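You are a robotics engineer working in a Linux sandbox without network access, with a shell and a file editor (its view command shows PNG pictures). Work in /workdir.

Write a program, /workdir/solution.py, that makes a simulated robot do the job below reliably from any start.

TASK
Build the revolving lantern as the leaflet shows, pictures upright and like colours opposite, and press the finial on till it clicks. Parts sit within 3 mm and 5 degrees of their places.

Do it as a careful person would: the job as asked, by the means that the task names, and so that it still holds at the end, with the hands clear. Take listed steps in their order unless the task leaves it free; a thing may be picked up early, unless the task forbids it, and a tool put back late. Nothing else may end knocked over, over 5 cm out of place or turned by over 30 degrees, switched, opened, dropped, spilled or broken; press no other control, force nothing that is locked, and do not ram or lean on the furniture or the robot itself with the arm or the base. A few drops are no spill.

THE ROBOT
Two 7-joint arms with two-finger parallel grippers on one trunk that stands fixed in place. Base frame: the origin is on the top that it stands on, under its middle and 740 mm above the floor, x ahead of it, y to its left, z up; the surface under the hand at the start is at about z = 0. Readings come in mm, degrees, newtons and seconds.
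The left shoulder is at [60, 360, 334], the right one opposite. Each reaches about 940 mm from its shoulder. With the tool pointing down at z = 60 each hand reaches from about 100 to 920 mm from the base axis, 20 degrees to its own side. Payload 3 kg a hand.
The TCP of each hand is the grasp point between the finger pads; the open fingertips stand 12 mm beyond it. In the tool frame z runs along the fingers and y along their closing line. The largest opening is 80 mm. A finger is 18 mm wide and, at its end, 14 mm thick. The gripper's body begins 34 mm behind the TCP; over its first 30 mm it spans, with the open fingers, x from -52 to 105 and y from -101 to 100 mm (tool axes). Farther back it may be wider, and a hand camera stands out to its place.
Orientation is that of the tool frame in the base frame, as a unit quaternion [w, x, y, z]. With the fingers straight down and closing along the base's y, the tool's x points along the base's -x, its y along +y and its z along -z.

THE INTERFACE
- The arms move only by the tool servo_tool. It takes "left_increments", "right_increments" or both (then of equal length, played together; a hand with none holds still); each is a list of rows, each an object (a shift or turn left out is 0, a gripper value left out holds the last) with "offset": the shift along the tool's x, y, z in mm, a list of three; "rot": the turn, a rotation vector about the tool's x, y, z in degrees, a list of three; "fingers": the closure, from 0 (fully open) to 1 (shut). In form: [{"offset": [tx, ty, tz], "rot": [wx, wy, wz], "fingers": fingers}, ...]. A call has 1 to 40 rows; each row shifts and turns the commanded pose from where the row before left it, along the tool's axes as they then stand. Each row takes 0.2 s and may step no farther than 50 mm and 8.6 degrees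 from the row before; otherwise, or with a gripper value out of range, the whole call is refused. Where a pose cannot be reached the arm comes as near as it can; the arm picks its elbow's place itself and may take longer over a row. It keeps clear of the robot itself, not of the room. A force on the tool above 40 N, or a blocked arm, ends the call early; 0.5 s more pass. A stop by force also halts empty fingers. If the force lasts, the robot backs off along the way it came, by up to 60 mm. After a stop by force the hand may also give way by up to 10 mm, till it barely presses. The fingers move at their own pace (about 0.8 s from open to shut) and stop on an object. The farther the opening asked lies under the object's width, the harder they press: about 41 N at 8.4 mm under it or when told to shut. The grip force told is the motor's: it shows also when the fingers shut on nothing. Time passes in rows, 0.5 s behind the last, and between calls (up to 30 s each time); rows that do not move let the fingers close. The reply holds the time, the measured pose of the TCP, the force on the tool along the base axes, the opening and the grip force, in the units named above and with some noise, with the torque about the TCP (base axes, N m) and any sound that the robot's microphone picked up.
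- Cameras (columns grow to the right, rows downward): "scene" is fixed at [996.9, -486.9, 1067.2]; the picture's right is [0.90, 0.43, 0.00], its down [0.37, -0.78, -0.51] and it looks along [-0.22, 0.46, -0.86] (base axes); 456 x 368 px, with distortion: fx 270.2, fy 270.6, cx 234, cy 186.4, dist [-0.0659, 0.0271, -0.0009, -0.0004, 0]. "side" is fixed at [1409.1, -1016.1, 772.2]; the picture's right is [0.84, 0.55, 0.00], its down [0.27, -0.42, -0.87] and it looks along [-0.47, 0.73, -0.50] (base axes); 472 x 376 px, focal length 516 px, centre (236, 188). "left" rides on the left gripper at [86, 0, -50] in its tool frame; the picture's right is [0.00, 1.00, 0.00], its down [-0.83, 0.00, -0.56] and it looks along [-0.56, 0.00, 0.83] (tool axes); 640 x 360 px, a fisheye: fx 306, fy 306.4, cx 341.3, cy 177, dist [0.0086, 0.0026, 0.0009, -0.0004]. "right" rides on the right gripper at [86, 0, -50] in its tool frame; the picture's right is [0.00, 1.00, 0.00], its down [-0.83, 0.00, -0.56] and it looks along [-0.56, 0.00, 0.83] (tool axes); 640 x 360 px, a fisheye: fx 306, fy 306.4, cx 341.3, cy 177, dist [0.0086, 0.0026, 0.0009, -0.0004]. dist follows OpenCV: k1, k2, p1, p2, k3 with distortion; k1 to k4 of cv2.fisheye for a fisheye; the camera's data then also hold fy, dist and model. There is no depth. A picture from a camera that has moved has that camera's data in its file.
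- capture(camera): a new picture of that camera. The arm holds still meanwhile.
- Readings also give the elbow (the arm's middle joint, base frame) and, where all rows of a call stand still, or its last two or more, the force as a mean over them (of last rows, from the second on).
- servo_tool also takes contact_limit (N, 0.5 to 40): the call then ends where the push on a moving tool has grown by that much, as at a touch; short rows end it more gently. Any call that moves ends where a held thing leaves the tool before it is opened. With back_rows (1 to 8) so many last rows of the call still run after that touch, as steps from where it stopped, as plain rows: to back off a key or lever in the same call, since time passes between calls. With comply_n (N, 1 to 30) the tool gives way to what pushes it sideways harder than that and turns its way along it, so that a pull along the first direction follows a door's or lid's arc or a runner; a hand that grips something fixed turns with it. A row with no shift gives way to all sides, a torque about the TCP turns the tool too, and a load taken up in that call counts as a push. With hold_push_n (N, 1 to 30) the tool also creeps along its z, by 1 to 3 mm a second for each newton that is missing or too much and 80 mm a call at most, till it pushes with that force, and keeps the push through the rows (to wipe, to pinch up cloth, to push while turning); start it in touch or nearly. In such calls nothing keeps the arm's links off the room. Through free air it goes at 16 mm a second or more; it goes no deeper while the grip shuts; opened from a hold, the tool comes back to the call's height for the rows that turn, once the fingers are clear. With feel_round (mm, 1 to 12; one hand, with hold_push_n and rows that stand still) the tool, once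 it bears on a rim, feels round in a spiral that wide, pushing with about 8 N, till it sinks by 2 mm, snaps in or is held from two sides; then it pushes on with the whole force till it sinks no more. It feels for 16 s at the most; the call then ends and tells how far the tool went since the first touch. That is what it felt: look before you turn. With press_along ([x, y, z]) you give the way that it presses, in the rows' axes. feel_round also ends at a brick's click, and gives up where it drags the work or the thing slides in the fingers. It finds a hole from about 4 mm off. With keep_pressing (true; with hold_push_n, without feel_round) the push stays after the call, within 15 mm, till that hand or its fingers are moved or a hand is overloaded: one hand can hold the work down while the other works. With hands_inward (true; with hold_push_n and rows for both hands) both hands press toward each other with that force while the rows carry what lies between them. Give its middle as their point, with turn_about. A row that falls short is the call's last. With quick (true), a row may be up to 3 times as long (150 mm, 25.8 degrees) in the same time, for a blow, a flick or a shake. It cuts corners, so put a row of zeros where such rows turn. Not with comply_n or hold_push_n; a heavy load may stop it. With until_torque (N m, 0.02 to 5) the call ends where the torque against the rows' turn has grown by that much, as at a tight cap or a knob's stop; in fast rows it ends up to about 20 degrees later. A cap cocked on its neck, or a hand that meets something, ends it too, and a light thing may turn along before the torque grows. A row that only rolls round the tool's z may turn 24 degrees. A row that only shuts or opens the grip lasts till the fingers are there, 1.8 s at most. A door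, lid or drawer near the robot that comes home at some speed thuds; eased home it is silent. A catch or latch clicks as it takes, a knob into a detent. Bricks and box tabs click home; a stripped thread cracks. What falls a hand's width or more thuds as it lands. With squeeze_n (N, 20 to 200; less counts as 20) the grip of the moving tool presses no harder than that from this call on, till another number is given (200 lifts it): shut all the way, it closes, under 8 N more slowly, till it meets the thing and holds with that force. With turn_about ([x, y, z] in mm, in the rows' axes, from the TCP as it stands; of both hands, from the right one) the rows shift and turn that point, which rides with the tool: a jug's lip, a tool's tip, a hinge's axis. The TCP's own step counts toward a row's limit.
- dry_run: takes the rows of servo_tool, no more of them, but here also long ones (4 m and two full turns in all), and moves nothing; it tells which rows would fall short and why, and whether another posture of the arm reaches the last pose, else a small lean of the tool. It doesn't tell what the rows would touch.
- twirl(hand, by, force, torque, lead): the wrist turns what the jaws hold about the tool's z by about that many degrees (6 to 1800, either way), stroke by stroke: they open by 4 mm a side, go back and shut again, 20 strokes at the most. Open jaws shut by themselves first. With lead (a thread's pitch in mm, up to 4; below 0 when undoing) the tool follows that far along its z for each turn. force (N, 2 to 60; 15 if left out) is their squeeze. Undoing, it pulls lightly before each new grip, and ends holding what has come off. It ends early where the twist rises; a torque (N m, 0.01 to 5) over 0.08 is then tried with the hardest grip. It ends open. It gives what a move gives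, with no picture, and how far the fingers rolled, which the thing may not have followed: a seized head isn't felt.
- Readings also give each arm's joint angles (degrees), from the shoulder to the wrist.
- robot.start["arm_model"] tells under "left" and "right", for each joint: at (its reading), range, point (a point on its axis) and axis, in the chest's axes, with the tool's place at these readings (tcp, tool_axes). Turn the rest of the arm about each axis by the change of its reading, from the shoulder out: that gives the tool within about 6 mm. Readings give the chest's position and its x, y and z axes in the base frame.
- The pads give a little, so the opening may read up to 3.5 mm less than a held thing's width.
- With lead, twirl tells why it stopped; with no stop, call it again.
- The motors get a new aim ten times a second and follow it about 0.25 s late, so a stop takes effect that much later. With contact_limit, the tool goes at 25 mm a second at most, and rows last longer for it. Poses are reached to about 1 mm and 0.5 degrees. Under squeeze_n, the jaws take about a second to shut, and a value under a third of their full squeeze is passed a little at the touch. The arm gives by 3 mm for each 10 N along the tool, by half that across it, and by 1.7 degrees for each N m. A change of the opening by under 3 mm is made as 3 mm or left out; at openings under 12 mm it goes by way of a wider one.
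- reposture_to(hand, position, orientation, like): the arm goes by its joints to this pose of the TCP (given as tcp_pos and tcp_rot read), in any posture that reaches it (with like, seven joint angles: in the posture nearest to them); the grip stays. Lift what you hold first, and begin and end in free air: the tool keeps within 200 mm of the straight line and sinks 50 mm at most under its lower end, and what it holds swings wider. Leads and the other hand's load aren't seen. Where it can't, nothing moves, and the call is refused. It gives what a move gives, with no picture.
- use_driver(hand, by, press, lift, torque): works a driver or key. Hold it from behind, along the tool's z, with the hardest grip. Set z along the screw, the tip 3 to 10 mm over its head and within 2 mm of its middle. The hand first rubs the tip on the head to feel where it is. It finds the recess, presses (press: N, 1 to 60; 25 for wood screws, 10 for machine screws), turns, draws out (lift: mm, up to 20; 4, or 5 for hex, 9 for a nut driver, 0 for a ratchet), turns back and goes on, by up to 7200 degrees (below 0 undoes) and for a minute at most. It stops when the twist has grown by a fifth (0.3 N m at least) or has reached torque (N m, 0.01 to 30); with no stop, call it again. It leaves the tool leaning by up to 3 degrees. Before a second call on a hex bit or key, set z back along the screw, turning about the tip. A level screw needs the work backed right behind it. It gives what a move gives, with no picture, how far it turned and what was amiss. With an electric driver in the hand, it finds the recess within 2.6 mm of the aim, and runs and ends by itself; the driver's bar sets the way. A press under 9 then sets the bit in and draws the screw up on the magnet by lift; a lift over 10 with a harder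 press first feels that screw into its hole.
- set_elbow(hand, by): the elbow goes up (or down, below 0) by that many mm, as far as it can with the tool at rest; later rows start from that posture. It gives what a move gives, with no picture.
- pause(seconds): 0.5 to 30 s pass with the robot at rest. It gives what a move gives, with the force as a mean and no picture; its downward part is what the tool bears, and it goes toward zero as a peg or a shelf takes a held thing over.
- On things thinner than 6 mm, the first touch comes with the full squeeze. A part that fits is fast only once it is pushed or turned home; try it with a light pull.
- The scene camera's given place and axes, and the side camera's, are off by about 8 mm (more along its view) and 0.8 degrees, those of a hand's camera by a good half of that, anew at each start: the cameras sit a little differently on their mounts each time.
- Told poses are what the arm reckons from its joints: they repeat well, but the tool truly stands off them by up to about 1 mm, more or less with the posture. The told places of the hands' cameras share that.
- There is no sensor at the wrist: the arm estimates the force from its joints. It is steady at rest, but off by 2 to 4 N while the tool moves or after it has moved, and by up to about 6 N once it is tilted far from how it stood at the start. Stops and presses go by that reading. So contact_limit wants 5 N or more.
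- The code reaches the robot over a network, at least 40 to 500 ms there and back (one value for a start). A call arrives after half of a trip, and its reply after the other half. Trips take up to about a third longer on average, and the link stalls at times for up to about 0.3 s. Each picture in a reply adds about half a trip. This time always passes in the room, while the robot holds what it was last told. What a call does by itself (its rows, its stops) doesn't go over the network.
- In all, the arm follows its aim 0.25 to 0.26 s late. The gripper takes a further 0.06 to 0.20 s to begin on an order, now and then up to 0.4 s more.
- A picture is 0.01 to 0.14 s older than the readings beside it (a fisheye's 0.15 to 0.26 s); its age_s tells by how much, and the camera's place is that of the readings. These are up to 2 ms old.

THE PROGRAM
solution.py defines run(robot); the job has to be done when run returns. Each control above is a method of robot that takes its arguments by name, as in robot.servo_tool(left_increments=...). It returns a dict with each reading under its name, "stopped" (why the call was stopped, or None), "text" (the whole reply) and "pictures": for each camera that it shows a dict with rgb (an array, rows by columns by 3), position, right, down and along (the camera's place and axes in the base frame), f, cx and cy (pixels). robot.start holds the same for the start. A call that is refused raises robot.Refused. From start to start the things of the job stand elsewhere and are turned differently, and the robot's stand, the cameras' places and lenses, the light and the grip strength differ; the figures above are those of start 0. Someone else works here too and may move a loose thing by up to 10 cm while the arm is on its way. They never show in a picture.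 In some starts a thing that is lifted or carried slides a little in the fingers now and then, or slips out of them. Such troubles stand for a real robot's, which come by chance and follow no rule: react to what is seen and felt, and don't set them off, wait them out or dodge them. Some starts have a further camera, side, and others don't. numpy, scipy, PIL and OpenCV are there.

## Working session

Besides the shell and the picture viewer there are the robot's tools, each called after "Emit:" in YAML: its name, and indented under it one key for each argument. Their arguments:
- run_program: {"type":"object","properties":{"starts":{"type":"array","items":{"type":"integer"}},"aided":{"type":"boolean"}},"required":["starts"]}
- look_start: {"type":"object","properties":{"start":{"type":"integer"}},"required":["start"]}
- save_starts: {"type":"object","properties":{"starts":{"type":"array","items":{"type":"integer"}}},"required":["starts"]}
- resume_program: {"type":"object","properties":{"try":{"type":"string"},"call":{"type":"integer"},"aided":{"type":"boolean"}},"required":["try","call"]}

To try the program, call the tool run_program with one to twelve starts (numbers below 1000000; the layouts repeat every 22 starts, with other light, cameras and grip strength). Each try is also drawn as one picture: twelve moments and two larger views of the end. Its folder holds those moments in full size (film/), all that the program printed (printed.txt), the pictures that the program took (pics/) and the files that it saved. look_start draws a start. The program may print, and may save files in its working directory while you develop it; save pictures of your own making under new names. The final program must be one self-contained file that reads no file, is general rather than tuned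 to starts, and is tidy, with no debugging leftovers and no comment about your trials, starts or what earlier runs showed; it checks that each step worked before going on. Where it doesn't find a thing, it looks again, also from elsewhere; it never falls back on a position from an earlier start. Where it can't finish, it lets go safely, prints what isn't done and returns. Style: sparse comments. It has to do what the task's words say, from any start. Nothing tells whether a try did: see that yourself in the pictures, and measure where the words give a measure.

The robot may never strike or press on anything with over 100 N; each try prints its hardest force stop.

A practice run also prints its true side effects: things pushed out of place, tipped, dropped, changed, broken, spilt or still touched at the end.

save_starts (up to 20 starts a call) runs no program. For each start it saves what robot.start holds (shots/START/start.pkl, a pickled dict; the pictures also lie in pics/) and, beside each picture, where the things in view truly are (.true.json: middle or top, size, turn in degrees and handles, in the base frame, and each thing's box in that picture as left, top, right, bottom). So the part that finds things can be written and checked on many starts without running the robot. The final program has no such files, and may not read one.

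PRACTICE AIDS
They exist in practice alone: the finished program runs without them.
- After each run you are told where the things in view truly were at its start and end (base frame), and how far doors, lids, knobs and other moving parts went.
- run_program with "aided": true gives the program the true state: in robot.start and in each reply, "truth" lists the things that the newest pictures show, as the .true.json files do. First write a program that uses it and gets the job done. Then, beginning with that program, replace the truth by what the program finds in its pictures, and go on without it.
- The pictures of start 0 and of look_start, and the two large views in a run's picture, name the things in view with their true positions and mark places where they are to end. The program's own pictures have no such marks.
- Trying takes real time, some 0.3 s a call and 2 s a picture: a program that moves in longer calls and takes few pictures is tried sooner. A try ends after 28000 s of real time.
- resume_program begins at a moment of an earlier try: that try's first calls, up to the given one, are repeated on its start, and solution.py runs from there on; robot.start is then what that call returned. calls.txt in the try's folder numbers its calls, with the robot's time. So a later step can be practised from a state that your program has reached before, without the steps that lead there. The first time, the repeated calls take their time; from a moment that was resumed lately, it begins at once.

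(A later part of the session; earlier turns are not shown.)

```bash
cd /workdir; ls; ls src dev; wc -l src/*.py; ls runs | tail -20
```

```text
dev
pics
runs
shots
solution.py
src
start0
view
dev:
build.py
cp.py
cpb.py
data.py
det.py
det2.py
det3.py
det4.py
dims.py
draw.py
drops_a.pkl
drops_all.pkl
drops_b.pkl
e1.py
e10.py
e11.py
e12.py
e13.py
e14.py
e15.py
e16.py
e2.py
e3.py
e4.py
e5.py
e6.py
e7.py
e8.py
e9.py
est.py
ev.sh
ev2.sh
exp.py
feas.py
feas2.py
feas3.py
feas4.py
feas5.py
fv.py
hooks.py
kin.py
lg.sh
lib0.py
load.py
m1.py
m2.py
m3.py
m4.py
m5.py
m6.py
m7.py
meas.py
mem.py
mk.sh
mock.py
montage.py
p1.py
p2.py
p3.py
panels_all.pkl
par.sh
plan1.py
res.py
show.py
src_060
src_062
src_070
st.py
sub.py
t1.py
t10.py
t11.py
t12.py
t13.py
t14.py
t15.py
t16.py
t17.py
t18.py
t2.py
t3.py
t4.py
t40.py
t41.py
t42.py
t43.py
t44.py
t45.py
t46.py
t5.py
t50.py
t51.py
t52.py
t53.py
t54.py
t55.py
t56.py
t57.py
t6.py
t60.py
t61.py
t62.py
t63.py
t64.py
t65.py
t66.py
t67.py
t68.py
t69.py
t7.py
t70.py
t71.py
t72.py
t73.py
t74.py
t75.py
t76.py
t8.py
t80.py
t81.py
t82.py
t83.py
t9.py
tab.py
tab2.py
top.py
vis.py
world0.py
x1.py
x10.py
x11.py
x12.py
x13.py
x14.py
x15.py
x16.py
x2.py
x3.py
x4.py
x5.py
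x6.py
x7.py
x8.py
x9.py
x9a.py
x9b.py

src:
a_geom.py
b_arm.py
c_parts.py
d_view.py
e_find.py
f_fit.py
f_mounts.py
g_scene.py
h_plan.py
i_body.py
j_build.py
k_planner.py
l_rescue.py
m_builder.py
n_run.py
    92 src/a_geom.py
   167 src/b_arm.py
    81 src/c_parts.py
   119 src/d_view.py
   172 src/e_find.py
   148 src/f_fit.py
    82 src/f_mounts.py
   158 src/g_scene.py
   109 src/h_plan.py
   171 src/i_body.py
   372 src/j_build.py
   192 src/k_planner.py
   148 src/l_rescue.py
   235 src/m_builder.py
    13 src/n_run.py
  2259 total
062_start128
062_start129
063_start130
063_start131
063_start132
063_start133
063_start134
063_start135
063_start136
063_start137
064_start2
065_start2
066_start2
067_start2
068_start2
069_start2
070_start2
071_start2
072_start131
073_start131
```

```bash
cd /workdir; cat dev/build.py; cat dev/hooks.py; cat dev/x3.py; cat dev/x15.py; cat dev/x16.py; cat dev/mk.sh; cat dev/ev.sh; cat dev/ev2.sh
```

```text
import glob,sys,re
def text(files,final=False):
    out=''.join(open(f).read() for f in files)
    if final: out=''.join(l for l in out.splitlines(True) if not l.rstrip().endswith('#DEV'))
    return out
def load(*extra):
    import types
    m=types.ModuleType('sol'); src=text(sorted(glob.glob('/workdir/src/[a-x]_*.py'))+list(extra))
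    open('/tmp/sol_all.py','w').write(src)
    exec(compile(src,'/tmp/sol_all.py','exec'),m.__dict__); sys.modules['sol']=m
    return m
if __name__=='__main__':
    final='final' in sys.argv
    extra=[a for a in sys.argv[1:] if a.endswith('.py')]
    open('/workdir/solution.py','w').write(text(sorted(glob.glob('/workdir/src/[a-x]_*.py'))+extra,final))


import pickle, time, traceback, base64, zlib
np.set_printoptions(precision=2, suppress=True, linewidth=200)
VIEWS, FITS, NCALL, LAST = [], [], [0], [0]
def log(*a): print(*a, file=open('log.txt', 'a'))
def v6(T): return np.r_[T[:3, 3], rotvec(T[:3, :3])]
_call = Body.call
KNOWN = set()
def call(self, control, **kw):
    r = _call(self, control, **kw); NCALL[0] += 1; LAST[0] = NCALL[0]
    h = kw.get('hand') or ('left' if 'left_increments' in kw else 'right' if 'right_increments' in kw else getattr(self, 'lasthand', 'right'))
    self.lasthand = h
    o = {k: v for k, v in kw.items() if k not in ('hand', 'position', 'orientation', 'like', 'left_increments', 'right_increments', 'seconds')}
    extra = {k: v for k, v in self.state.items() if not k.startswith(('left_', 'right_', 'chest')) and 'joints allow' not in k and not k.startswith('stopped') and k not in ('time_s', 'text', 'stopped', 'pictures', 'truth', 'stops so far')}
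    log(f"  [{NCALL[0]} {self.state['time_s']}] {control[:5]} {h[0]} {o or ''} p{self.tool(h)[:3,3]} F{self.force(h)} M{np.array(self.state[h+'_moment'])} g{self.gap(h)} {(r or '')[:75]} {('EXTRA ' + str(extra)) if extra else ''}")
    if 'like' in kw and np.abs(np.array(kw['like']) - self.state[h + '_joint angles']).max() > 6: log('NOTE posture', (np.array(kw['like']) - self.state[h + '_joint angles']).round())
    print(NCALL[0], self.state['text'], file=open('text.txt', 'a'))
    return r
Body.call = call
_look = Body.look
def look(self, hand, *a, **k):
    v = _look(self, hand, *a, **k); NCALL[0] += 1; v.index = len(VIEWS); VIEWS.append(v)
    for i in range(12, len(VIEWS) - 8):
        if not isinstance(VIEWS[i], dict): VIEWS[i] = slim(VIEWS[i])
    log(f'  view {v.index} {hand}'); return v
Body.look = look
_fit = fit
def fit(views, shape, T, spread, others, pivot=None, *a, **k):
    kind = ([n for n, s in [*SHAPES.items(), *LOOKS.items()] if s is shape] + ['lantern'])[0]
    X, share = _fit(views, shape, T, spread, others, pivot, *a, **k)
    if len(views) < 10 and all(hasattr(v, 'index') for v in views) and (kind != 'leaflet'):
        P = T if pivot is None else pivot
        FITS.append(zlib.compress(pickle.dumps(([v.index for v in views], kind, T, X, share, [tuple(s) for s in others], spread, pivot, [tuple(s) for s in shape])), 1))
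        log(f'  fit {len(FITS)-1} {kind} v{[v.index for v in views]} share {share:.2f} d{v6(inv(P) @ X @ inv(T) @ P)} at {X[:3,3]} yaw {yaw_of(X):.1f} lean {lean_of(X):.1f}')
    return X, share
def checkpoint(self, tag):
    d = {k: v for k, v in self.__dict__.items() if k not in ('robot', 'state', 'arms', 'scene')}
    d['loads'] = {h: l and tuple(l) for h, l in self.loads.items()}; d['clutter'] = [tuple(c) for c in self.clutter]
    pickle.dump((d, self.scene.__dict__, LAST[0]), open(f'cp_{tag}.pkl', 'wb')); log(f'== {tag} call {LAST[0]} t {self.state["time_s"]}')
def restore(self, blob):
    d, sc, NCALL[0] = pickle.loads(zlib.decompress(base64.b64decode(blob)))
    self.__dict__.update(d); self.scene.__dict__.update(sc); self.loads = {h: l and Load(*l) for h, l in d['loads'].items()}
    self.clutter = [Solid(*c) for c in self.clutter]
    if 'yellow' in d: self.scene.yellow = d['yellow']
def slim(v):
    d = dict({k: x for k, x in v.__dict__.items() if k not in ('maps', 'image', 'fingers')}, fingers=[tuple(s) for s in v.fingers], grey=np.median((v.rgb / (v.image + 1e-6)).reshape(-1, 3)[::7], 0))
    d['rgb'] = cv2.imencode('.png', d['rgb'])[1].tobytes(); return d
def dump():
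    vs = [v if isinstance(v, dict) else slim(v) for v in VIEWS]
    import resource; log('RSS', resource.getrusage(0).ru_maxrss // 1000, 'cpu', round(time.process_time()))
    fs = FITS
    pickle.dump((vs, fs), open('fits.pkl', 'wb'))
_begin, _run = Builder.begin, run
def begin(self):
    if 'BLOB' in globals(): restore(self, BLOB)
    else:
        _begin(self); checkpoint(self, 'survey')
        log('SCENE', {n: (T[:3, 3].round(1).tolist(), round(yaw_of(T), 1)) for n, T in self.scene.poses.items()}, self.scene.yellow)
Builder.begin = begin
def run(robot):
    try: _run(robot)
    except Exception:
        log(traceback.format_exc()); print('EXC', traceback.format_exc()[-300:])
    dump()
_travel = Body.travel; DONE = set(); TRUTH = []
WORD={'light':'light','spindle':'spindle','drum':'drum','post':'grooved','panel':'lantern panel','frame':'top frame','roof':'roof','finial':'finial'}
def travel(self, hand, goal):
    load = self.loads[hand]
    if not load or kind_of(load.name) not in MODE(self) or load.name in DONE or load.name in self.scene.fallen or getattr(self, 'raking', 0): return _travel(self, hand, goal)
    DONE.add(load.name); rnd = np.random.default_rng(seed_of(self) + len(DONE) + SALT)
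    arm = self.arms[hand]
    balls = np.vstack([arm.hand_balls(self.gap(hand)), cover(solids_of(load.name, load.in_hand))])
    solids = self.obstacles() + self.bulk(OTHER[hand], self.joints(OTHER[hand]))
    legs = route(arm, self.joints(hand), goal, balls, solids, 25) or route(arm, self.joints(hand), goal, balls, solids, 8)
    L = np.array([np.abs(p - q).max() for p, q in zip(legs, legs[1:])]); at = rnd.uniform() * L.sum()
    for p, q, l in zip(legs, legs[1:], L):
        q = p + (q - p) * min(1, at / l)
        for x in np.linspace(p, q, int(np.abs(q - p).max()) + 2)[1:]: self.swing(hand, x)
        at -= l
        if at <= 0: break
    self.scene.poses[load.name], self.loads[hand] = self.held(hand), None
    self.fingers(hand, HANDLING[kind_of(load.name)].opening); self.call('pause', seconds=2)
    raise Missing(load.name, 'was dropped on purpose')
Body.travel = travel
def seed_of(b): return int(sum(abs(x) * 10 for x in (getattr(b, 'homes', {}).get('roof', np.eye(4)))[:2, 3]))
_seek = Hands.seek
def seek(self, name, hand):
    try: _seek(self, name, hand)
    finally:
        T = self.scene.poses[name]; k = kind_of(name)
        log('NOTE FOUND', name, apply(T, middle_of(k)).round(), 'z', T[:3, 2].round(2), 'y', T[:3, 1].round(2), self.scene.carriers.get(name))
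        pickle.dump((name, self.scene.__dict__, [tuple(c) for c in self.clutter]), open(f'found_{NCALL[0]}.pkl', 'wb'))
        checkpoint(self, f'seek{NCALL[0]}')
Hands.seek = seek
_rake = Builder.rake
def rake(self, *a):
    self.raking = 1
    try: return _rake(self, *a)
    finally: self.raking = 0
Builder.rake = rake
_add = Builder.add
def add(self, kind):
    if kind in STOP(self): raise Lost('the test is over')
    return _add(self, kind)
Builder.add = add
SALT = 0
MODE = lambda b: ('panel',)
STOP = lambda b: ('frame',)
_persist = Builder.persist
def persist(self, *a):
    try: return _persist(self, *a)
    except Missing as e:
        self.recover(e); return _persist(self, *a)
Builder.persist = persist
MODE = lambda b: ('panel',) if seed_of(b) % 2 else ('post',)
STOP = lambda b: ('frame',) if seed_of(b) % 2 else ('panel',)
#!/bin/bash
export OMP_NUM_THREADS=1 OPENBLAS_NUM_THREADS=1; cd /workdir/dev; a=(); b=(); i=0
for s in "$@"; do if (( i++ % 2 )); then b+=($s); else a+=($s); fi; done
python mock.py ${a[@]} > /tmp/a.txt 2>&1 & sleep 2; python mock.py ${b[@]} > /tmp/b.txt 2>&1; wait; cat /tmp/a.txt /tmp/b.txt | sort -n -s
#!/bin/bash
# events of runs, compact
for r in "$@"; do echo "#### $r"; python - "$r" <<'PY'
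import sys,re
out=[]
for i,l in enumerate(open(f'/workdir/runs/{sys.argv[1]}/log.txt'),1):
    w=l.split()
    if not w: continue
    if w[0]=='JOB': out.append(f'\n{i}:{w[1]} {w[2][0]}{w[3]} s{w[4]} t{w[6]}')
    elif w[0]=='SHORT': out.append(f'S{float(w[2]):.1f}')
    elif w[0]=='CHECK': out.append('C'+w[1]+re.sub(r'\s+',' ',l[l.index('['):l.index(']')+1]))
    elif w[0]=='NOTE' and w[1] in('witness','refused'): out.append(w[1][0]+w[2])
    elif w[0]=='PUSHED': out.append(f'P{float(w[2]):.1f}')
    elif w[0] in('SALVAGE','TROUBLE','DRAG','RAKE','STROKE','Traceback','NOTE'): out.append(f'<{i}:'+' '.join(w)[:75]+'>')
    elif w[0]=='ROUTE' and w[2]!='25': out.append(f'[m{w[2]}/{w[3]}]')
    elif w[0]=='carry': out.append(f'<{i}:carry>')
    elif 'EXTRA' in l and 'stopped in' not in l: out.append(f'<{i}:'+l.split('EXTRA')[1].strip()[:60]+'>')
print(' '.join(out))
PY
done
#!/bin/bash
# only the unusual events
for r in "$@"; do echo "#### $r $(grep -c "'heard': 'snap'" /workdir/runs/$r/log.txt) snap $(grep RSS /workdir/runs/$r/log.txt)"; /workdir/dev/ev.sh $r | sed -E 's/<[0-9]+:NOTE (posture|helper|deep|onward|press)[^>]*> ?//g; s/\[m[0-9]+\/[0-9]+\] ?//g' | python -c "
import sys,re
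for l in list(sys.stdin)[1:]:
    m=re.search(r'C([0-9.]+)\[(.*?)\]',l)
    odd=not m or float(m[1])<.55 or max(abs(float(x)) for x in m[2].split())>1.5 or len(re.findall(r' [SP]-?[0-9]',l))>1 or re.search('TROUBLE|slid|SALV|RAKE|DRAG|carry|heard.: .[^s]| r[0-9] ',l[12:].replace(' r0 s',' ').replace(' r1 s',' ').replace(' r2 s',' ').replace(' r3 s',' ')) or ' w' not in l
    if odd and l.strip(): print(re.sub(r'(<\d+:(?:DRAG|RAKE|STROKE) [^>]{0,34})[^>]*>',r'\1>',l.rstrip()))
"; done
```

```bash
cd /workdir; cat src/a_geom.py src/b_arm.py src/c_parts.py
```

```text
"""Builds the revolving lantern with two arms and their hand cameras (mm, degrees, base frame)."""
import itertools
from collections import namedtuple

import cv2
import numpy as np
from scipy.linalg import block_diag
from scipy.optimize import least_squares
from scipy.spatial.transform import Rotation

HANDS = ('right', 'left')
OTHER = {'right': 'left', 'left': 'right'}
UP = np.array([0., 0., 1.])


class Failed(Exception):
    """A step could not be done."""


class Refusal(Failed):
    """The robot would not make a move."""


class NoWay(Failed):
    """No clear way leads to a pose."""


class Lost(Failed):
    """A thing was searched for in vain."""


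class Missing(Failed):
    """A thing is not where it should be."""

    def __init__(self, name, how='is not where it was'):
        super().__init__(f'the {kind_of(name)} {how}')
        self.name = name


# ---------------------------------------------------------------- poses

def pose(x=0., y=0., z=0., yaw=0., pitch=0., roll=0.):
    T = np.eye(4)
    T[:3, :3] = Rotation.from_euler('ZYX', [yaw, pitch, roll], degrees=True).as_matrix()
    T[:3, 3] = x, y, z
    return T


def twist(d):
    T = np.eye(4)
    T[:3, :3] = Rotation.from_rotvec(d[3:], degrees=True).as_matrix()
    T[:3, 3] = d[:3]
    return T


def moved(T, shift):
    T = np.array(T)
    T[..., :3, 3] += shift
    return T


def apply(T, points):
    return np.asarray(points, float) @ T[:3, :3].T + T[:3, 3]


def inv(T):
    return np.linalg.inv(T)


def unit(v):
    return v / (np.linalg.norm(v, axis=-1, keepdims=True) + 1e-12)


def dot(a, b):
    return (a * b).sum(-1)


def yaw_of(T):
    return np.degrees(np.arctan2(T[1, 0], T[0, 0]))


def lean_of(T):
    return np.degrees(np.arccos(np.clip(T[2, 2], -1, 1)))


def rotvec(R):
    return Rotation.from_matrix(R).as_rotvec(degrees=True)


def tool_pose(point, heading, tilt=0., spin=0.):
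    """Fingers leaning by tilt toward heading; with no spin the camera rides on the upper side."""
    return pose(*point, heading, 180 - tilt) @ pose(yaw=180 + spin)


# ---------------------------------------------------------------- arm model

LINKS = ((0, 0, 0), (0, 0, -90), (0, 316, 90), (82.5, 0, 90), (-82.5, 384, -90), (0, 0, 90), (88, 0, 90))
TOOL_LENGTH = 207.
STRAIGHT_ELBOW = np.arctan2(82.5, 316) + np.arctan2(82.5, 384)


class Arm:
    def __init__(self, hand, chest):
        self.hand = hand
        s = self.side = 1 if hand == 'right' else -1
        self.shoulder = np.array(chest, float) + [60, -360 * s, 0]
        self.signs = np.array([s, 1, s, -1, s, -1, s])
        self.zero = np.array([0, 0, 0, 0, 0, 180, 0])
        self.low = np.radians([-156, -92, -156, -166, -156, 10, -45 * s - 154])
        self.high = np.radians([156, 92, 156, -35, 156, 200, -45 * s + 154])
        # Balls (x, y, z, radius) that cover the links, by the frame that they ride on.
        self.link_balls = {
            2: [(0, 0, -190, 75), (0, 0, -100, 75), (40, 0, -20, 85)],
            3: [(0, 0, 45, 75), (0, 0, -45, 75), (-70, 50, 0, 78)],
            4: [(0, 0, -275, 64), (0, 0, -228, 64), (0, 60 * s, -185, 44), (0, 80 * s, -150, 37),
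                (0, 85 * s, -120, 36), (0, 85 * s, -90, 37), (0, 85 * s, -55, 44), (0, 82 * s, 0, 57),
                (0, 38 * s, 0, 57), (0, -6 * s, 0, 57)],
            7: [(0, 0, -228, 54), (0, 0, -190, 54)]}
        body = [(x, y, -46, 15) for x in (-11, 11) for y in np.linspace(-90, 90, 13)]
        body += [(0, y, -70, 27) for y in np.linspace(-79, 79, 9)]
        body += [(0, y, -90, 28) for y in np.linspace(-77, 77, 7)]
        body += [(x, y, -62, 18) for x in (-16, 16) for y in (-30, -10, 10, 30)]
        body += [(-42, y, z, 14) for y in (-8, 8) for z in (-53, -71)]
        body += [(x, y, z, 15) for x in (85, 100) for y in (-7, 7) for z in (-58, -73)]
        body += [(40, 0, -88, 20), (62, 0, -80, 20), (0, 0, -128, 50), (0, 0, -155, 50),
                 (0, -68 * s, -134, 33), (0, 65 * s, -120, 18), (0, 90 * s, -120, 18)]
        self.body_balls = np.array(body, float)

    def from_readings(self, angles):
        return np.radians(self.zero + self.signs * np.array(angles, float))

    def to_readings(self, q):
        return ((np.degrees(q) - self.zero) * self.signs).tolist()

    def frames(self, q):
        q = np.atleast_2d(q)
        T, out = moved(np.eye(4), self.shoulder), []
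        for (a, d, alpha), angle in zip(LINKS, q.T):
            turn = np.tile(np.eye(4), (len(q), 1, 1))
            turn[:, 0, 0] = turn[:, 1, 1] = np.cos(angle)
            turn[:, 1, 0] = np.sin(angle)
            turn[:, 0, 1] = -turn[:, 1, 0]
            turn[:, 2, 3] = d
            T = T @ pose(a, roll=alpha) @ turn
            out.append(T)
        return np.stack(out + [T @ pose(z=TOOL_LENGTH, yaw=180)], 1)

    def allows(self, q):
        return ((q > self.low) & (q < self.high)).all(-1)

    def may_reach(self, T):
        flange = T[:, :3, 3] - TOOL_LENGTH * T[:, :3, 2] - self.shoulder
        along = dot(flange, T[:, :3, 2])
        return np.hypot(np.sqrt(np.abs(dot(flange, flange) - along**2)) - 88, along) < 718

    def solve(self, T, swivel):
        """Joints for tool poses T with the elbow swung sideways by swivel; nan where out of reach."""
        upper, fore = np.hypot(316, 82.5), np.hypot(384, 82.5)
        axis = T[:, :3, 2]
        flange = T[:, :3, 3] - TOOL_LENGTH * axis - self.shoulder
        forearm = unit(flange) - .5 * UP
        swivel = np.radians(swivel)[:, None]
        for _ in range(12):
            wrist = flange - 88 * unit(forearm - dot(forearm, axis)[:, None] * axis)
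            d = np.linalg.norm(wrist, axis=1, keepdims=True)
            u = wrist / d
            across = unit(np.cross(UP, u))
            v = np.cos(swivel) * np.cross(u, across) + np.sin(swivel) * across
            rise = np.arccos(np.clip((upper**2 + d**2 - fore**2) / (2 * upper * d), -1, 1)) + np.arctan2(82.5, 316)
            fall = np.arccos(np.clip((fore**2 + d**2 - upper**2) / (2 * fore * d), -1, 1)) + np.arctan2(82.5, 384)
            forearm = np.cos(fall) * u - np.sin(fall) * v
        z3, x3 = np.cos(rise) * u + np.sin(rise) * v, np.sin(rise) * u - np.cos(rise) * v
        back = np.where(dot(z3[:, :2], u[:, :2]) < 0, -1, 1)
        q = np.zeros((len(T), 7))
        q[:, 0] = np.arctan2(back * z3[:, 1], back * z3[:, 0])
        q[:, 1] = back * np.arccos(z3[:, 2])
        local = np.einsum('nji,nj->ni', self.frames(q)[:, 2, :3, :3], x3)
        q[:, 2] = np.arctan2(local[:, 1], local[:, 0])
        q[:, 3] = -(rise + fall)[:, 0]
        R = self.frames(q)[:, 3, :3, :3].transpose(0, 2, 1) @ T[:, :3, :3]
        q[:, 4] = np.arctan2(-R[:, 2, 2], R[:, 0, 2])
        q[:, 5] = np.arccos(np.clip(-R[:, 1, 2], -1, 1))
        middle = (self.low[6] + self.high[6]) / 2
        q[:, 6] = (np.arctan2(R[:, 1, 1], -R[:, 1, 0]) - middle + np.pi) % (2 * np.pi) - np.pi + middle
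        miss = np.linalg.norm(self.frames(q)[:, 7, :3, 3] - T[:, :3, 3], axis=1)
        q[(miss > .5) | ~self.allows(q)] = np.nan
        return q

    def follow(self, q, T, steps):
        """Joints after a straight servo move from q to the tool poses T; nan where it falls short."""
        lost = np.isnan(q[:, 0])
        q = np.where(lost[:, None], (self.low + self.high) / 2, q)
        for left in list(range(steps, 0, -1)) + [1]:
            F = self.frames(q)
            axes, tcp = F[:, :7, :3, 2], F[:, 7, :3, 3]
            J = np.concatenate([np.cross(axes, tcp[:, None] - F[:, :7, :3, 3]) / 300, axes], 2)
            turn = np.radians(rotvec(T[:, :3, :3] @ F[:, 7, :3, :3].transpose(0, 2, 1)))
            error = np.hstack([(T[:, :3, 3] - tcp) / 300, turn])[..., None] / left
            q = q + (J @ np.linalg.solve(J.transpose(0, 2, 1) @ J + 1e-5 * np.eye(6), error))[..., 0]
            lost |= ~self.allows(q)
        q[lost | (np.abs(error).max((1, 2)) > .02)] = np.nan
        return q

    def hand_balls(self, gap):
        rows = [(x, 7, z, 6.5) for x in (-3, 3) for z in (5.5, -3)] + [(0, 11, -14, 10), (0, 15, -26, 11)]
        fingers = [(x, s * (gap / 2 + y), z, r) for x, y, z, r in rows for s in (-1, 1)]
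        return np.vstack([fingers, self.body_balls])

    def balls(self, q, tool_balls=None):
        F = self.frames(q)
        parts = list(self.link_balls.items()) + ([] if tool_balls is None else [(7, tool_balls)])
        return np.concatenate([placed_balls(F[:, i], np.array(b, float)) for i, b in parts], 1)


def placed_balls(T, balls):
    centres = balls[:, :3] @ T[:, :3, :3].transpose(0, 2, 1) + T[:, None, :3, 3]
    return np.concatenate([centres, np.broadcast_to(balls[:, 3:], centres.shape[:2] + (1,))], 2)


Solid = namedtuple('Solid', 'form pose half paint')


def clearances(solids, balls, cap=60.):
    """Gap between each ball (x, y, z, radius) and the nearest solid."""
    flat = np.ascontiguousarray(balls.reshape(-1, 4).T, np.float32)
    best = np.full(flat.shape[1], cap, np.float32)
    low, high = (flat[:3] - flat[3]).min(1, initial=1e6) - cap, (flat[:3] + flat[3]).max(1, initial=-1e6) + cap
    for s in solids:
        R, origin = s.pose[:3, :3].astype(np.float32), s.pose[:3, 3:].astype(np.float32)
        extent = np.abs(R) @ s.half
        if (origin[:, 0] + extent < low).any() or (origin[:, 0] - extent > high).any():
            continue
        d = np.abs(R.T @ (flat[:3] - origin)) - s.half[:, None].astype(np.float32)
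        near = np.flatnonzero(np.maximum(np.maximum(d[0], d[1]), d[2]) - flat[3] < best)
        r = 0 if s.form == 'box' else s.half[0]
        x, y, z = d[0, near] + r, d[1, near] + r, d[2, near]
        side = np.hypot(np.maximum(x, 0), np.maximum(y, 0)) + np.minimum(np.maximum(x, y), 0) - r
        full = np.hypot(np.maximum(side, 0), np.maximum(z, 0)) + np.minimum(np.maximum(side, z), 0)
        if s.form == 'ball':
            full = np.sqrt(x * x + y * y + (z + r)**2) - r
        best[near] = np.minimum(best[near], full - flat[3, near])
    return best.reshape(balls.shape[:-1])


def cast(solids, eye, rays):
    """Distance along each ray to each solid; inf where it misses."""
    out = np.full((len(solids), len(rays)), np.inf)
    for row, s in zip(out, solids):
        o, d = (eye - s.pose[:3, 3]) @ s.pose[:3, :3], rays @ s.pose[:3, :3] + 1e-12
        enter, leave = ((-np.sign(d) * s.half - o) / d).max(1), ((np.sign(d) * s.half - o) / d).min(1)
        if s.form != 'box':
            n = 2 if s.form == 'rod' else 3
            a, b = dot(d[:, :n], d[:, :n]), d[:, :n] @ o[:n]
            root = b * b - a * (o[:n] @ o[:n] - s.half[0]**2)
            half = np.sign(root) * np.sqrt(np.abs(root))
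            enter, leave = np.maximum(enter, (-b - half) / a), np.minimum(leave, (-b + half) / a)
        hit = (enter < leave) & (enter > 0)
        row[hit] = enter[hit]
    return out


# ---------------------------------------------------------------- parts

def box(hx, hy, z0, z1, x=0., y=0., paint=None):
    return Solid('box', pose(x, y, (z0 + z1) / 2), np.array([hx, hy, (z1 - z0) / 2]), paint)


def rod(r, z0, z1, paint=None):
    return box(r, r, z0, z1, paint=paint)._replace(form='rod')


def ball(r, z, paint=None):
    return box(r, r, z - r, z + r, paint=paint)._replace(form='ball')


def slope(x0, z0, x1, z1, half_width, paint=None):
    T = pose((x0 + x1) / 2, 0, (z0 + z1) / 2, pitch=np.degrees(np.arctan2(x1 - x0, z1 - z0)))
    return Solid('box', T, np.array([2, half_width, np.hypot(x1 - x0, z1 - z0) / 2]), paint)


CORNERS = ((53, 53), (-53, 53), (-53, -53), (53, -53))
POST_SLOTS = (-40, 0, 40, 80)
PANEL_SLOTS = (-55.5, -18.5, 18.5, 55.5)

# A part has its origin in the middle of its lowest face; the outlines of painted solids are looked for.
SHAPES = {
    'base': [box(70, 70, 0, 18, paint='lacquer'), rod(24.5, 18, 21.8, 'lacquer'), rod(24.5, 21.8, 22, 'gold')]
    + [box(4.5, 4.5, 18, 18.05, x, y, 'dark') for x, y in CORNERS],
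    'light': [rod(20, 0, 16.5), rod(20, 16.5, 18, 'ivory'), rod(3.3, 18, 18.05, 'dark')],
    'spindle': [rod(3, 0, 81, 'wood'), rod(7, 12, 27, 'wood')],
    'drum': [rod(34, 0, 54), rod(33, 54, 54.1, 'fan'), rod(7, 54, 72, 'red')],
    'post': [box(4, 4, 5, 127, paint='wood'), box(3, 3, 1, 131, paint='vague'), box(2, 2, 0, 132, paint='wood'),
             box(7.8, 7.8, 11, 121, paint='wood')],
    'panel': [box(48, 2, 0, 109, paint='print'), box(48, 2, 108.9, 109.05, paint='red')],
    'frame': [box(70, 16.85, 0, 12, 0, s, 'lacquer') for s in (-53.15, 53.15)]
    + [box(16.85, 70, 0, 12, s, 0, 'lacquer') for s in (-53.15, 53.15)]
    + [box(4.8, 4.8, 12, 12.05, x, y, 'dark') for x, y in CORNERS],
    'roof': [box(35, 35, 0, 10), box(63, 63, 10, 12.8, paint='green'), box(50, 50, 12, 19, paint='vague'),
             box(31, 31, 19, 29, paint='vague'), box(15, 15, 29, 37, paint='vague'),
             box(13, 13, 35.5, 53, paint='maroon'), rod(2.9, 53, 59, 'gold'), rod(2.9, 59, 61, 'vague')],
    'finial': [ball(9.9, 9.95, 'wood'), ball(6.6, 21.3, 'wood'), ball(3, 26, 'wood'), rod(9.3, 0, 3.4, 'wood'),
               rod(10.2, 2.4, 10, 'wood')],
    'post stand': [box(100, 30, 0, 18, paint='wood')],
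    'panel stand': [box(45, 75, 0, 26, paint='wood')],
    'unknown': [box(260, 1200, 0, 270, 700)],
    'leaflet': [slope(95, 1, -55, 264, 210, 'paper'), box(96, 210, 0, 4, paint='paper')]
    + [box(80 - .357 * z, 3, z, z + 52, -14 - .214 * z, y) for z in range(0, 209, 52) for y in (-126, 126)],
}
# Flat marks that are looked for as well.
MARKS = {'panel': [mark for y in (-2, 2) for s in (-1, 1) for mark in (
             box(0, 0, 5.2, 103.8, 40.7 * s, y, 'line'), box(40.7, 0, *[54.5 + 49.3 * s] * 2, 0, y, 'line'))],
         'roof': [mark for a in (-13, 13) for b in (-6.1, 0, 6.1) for mark in (
             box(.05, 1.2, 39.1, 49.1, a, b, 'slit'), box(1.2, .05, 39.1, 49.1, b, a, 'slit'))],
         'finial': [rod(3.2, -.05, 0, 'black')]}
LOOKS = {kind: shape + MARKS.get(kind, []) for kind, shape in SHAPES.items()}


def kind_of(name):
    return name.split('#')[0]


def middle_of(kind):
    return UP * SHAPES[kind][0].pose[2, 3]


def footing(kind, T):
    """The level frame in the middle of a part that is pitched over."""
    return pose(*apply(T, middle_of(kind)), np.degrees(np.arctan2(-T[0, 1], T[1, 1])))


def upended(kind, T):
    return T @ pose(*2 * middle_of(kind), roll=180)


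def placed(T, solids):
    return [s._replace(pose=T @ s.pose) for s in solids]


def solids_of(name, T):
    return placed(T, SHAPES[kind_of(name)])
```

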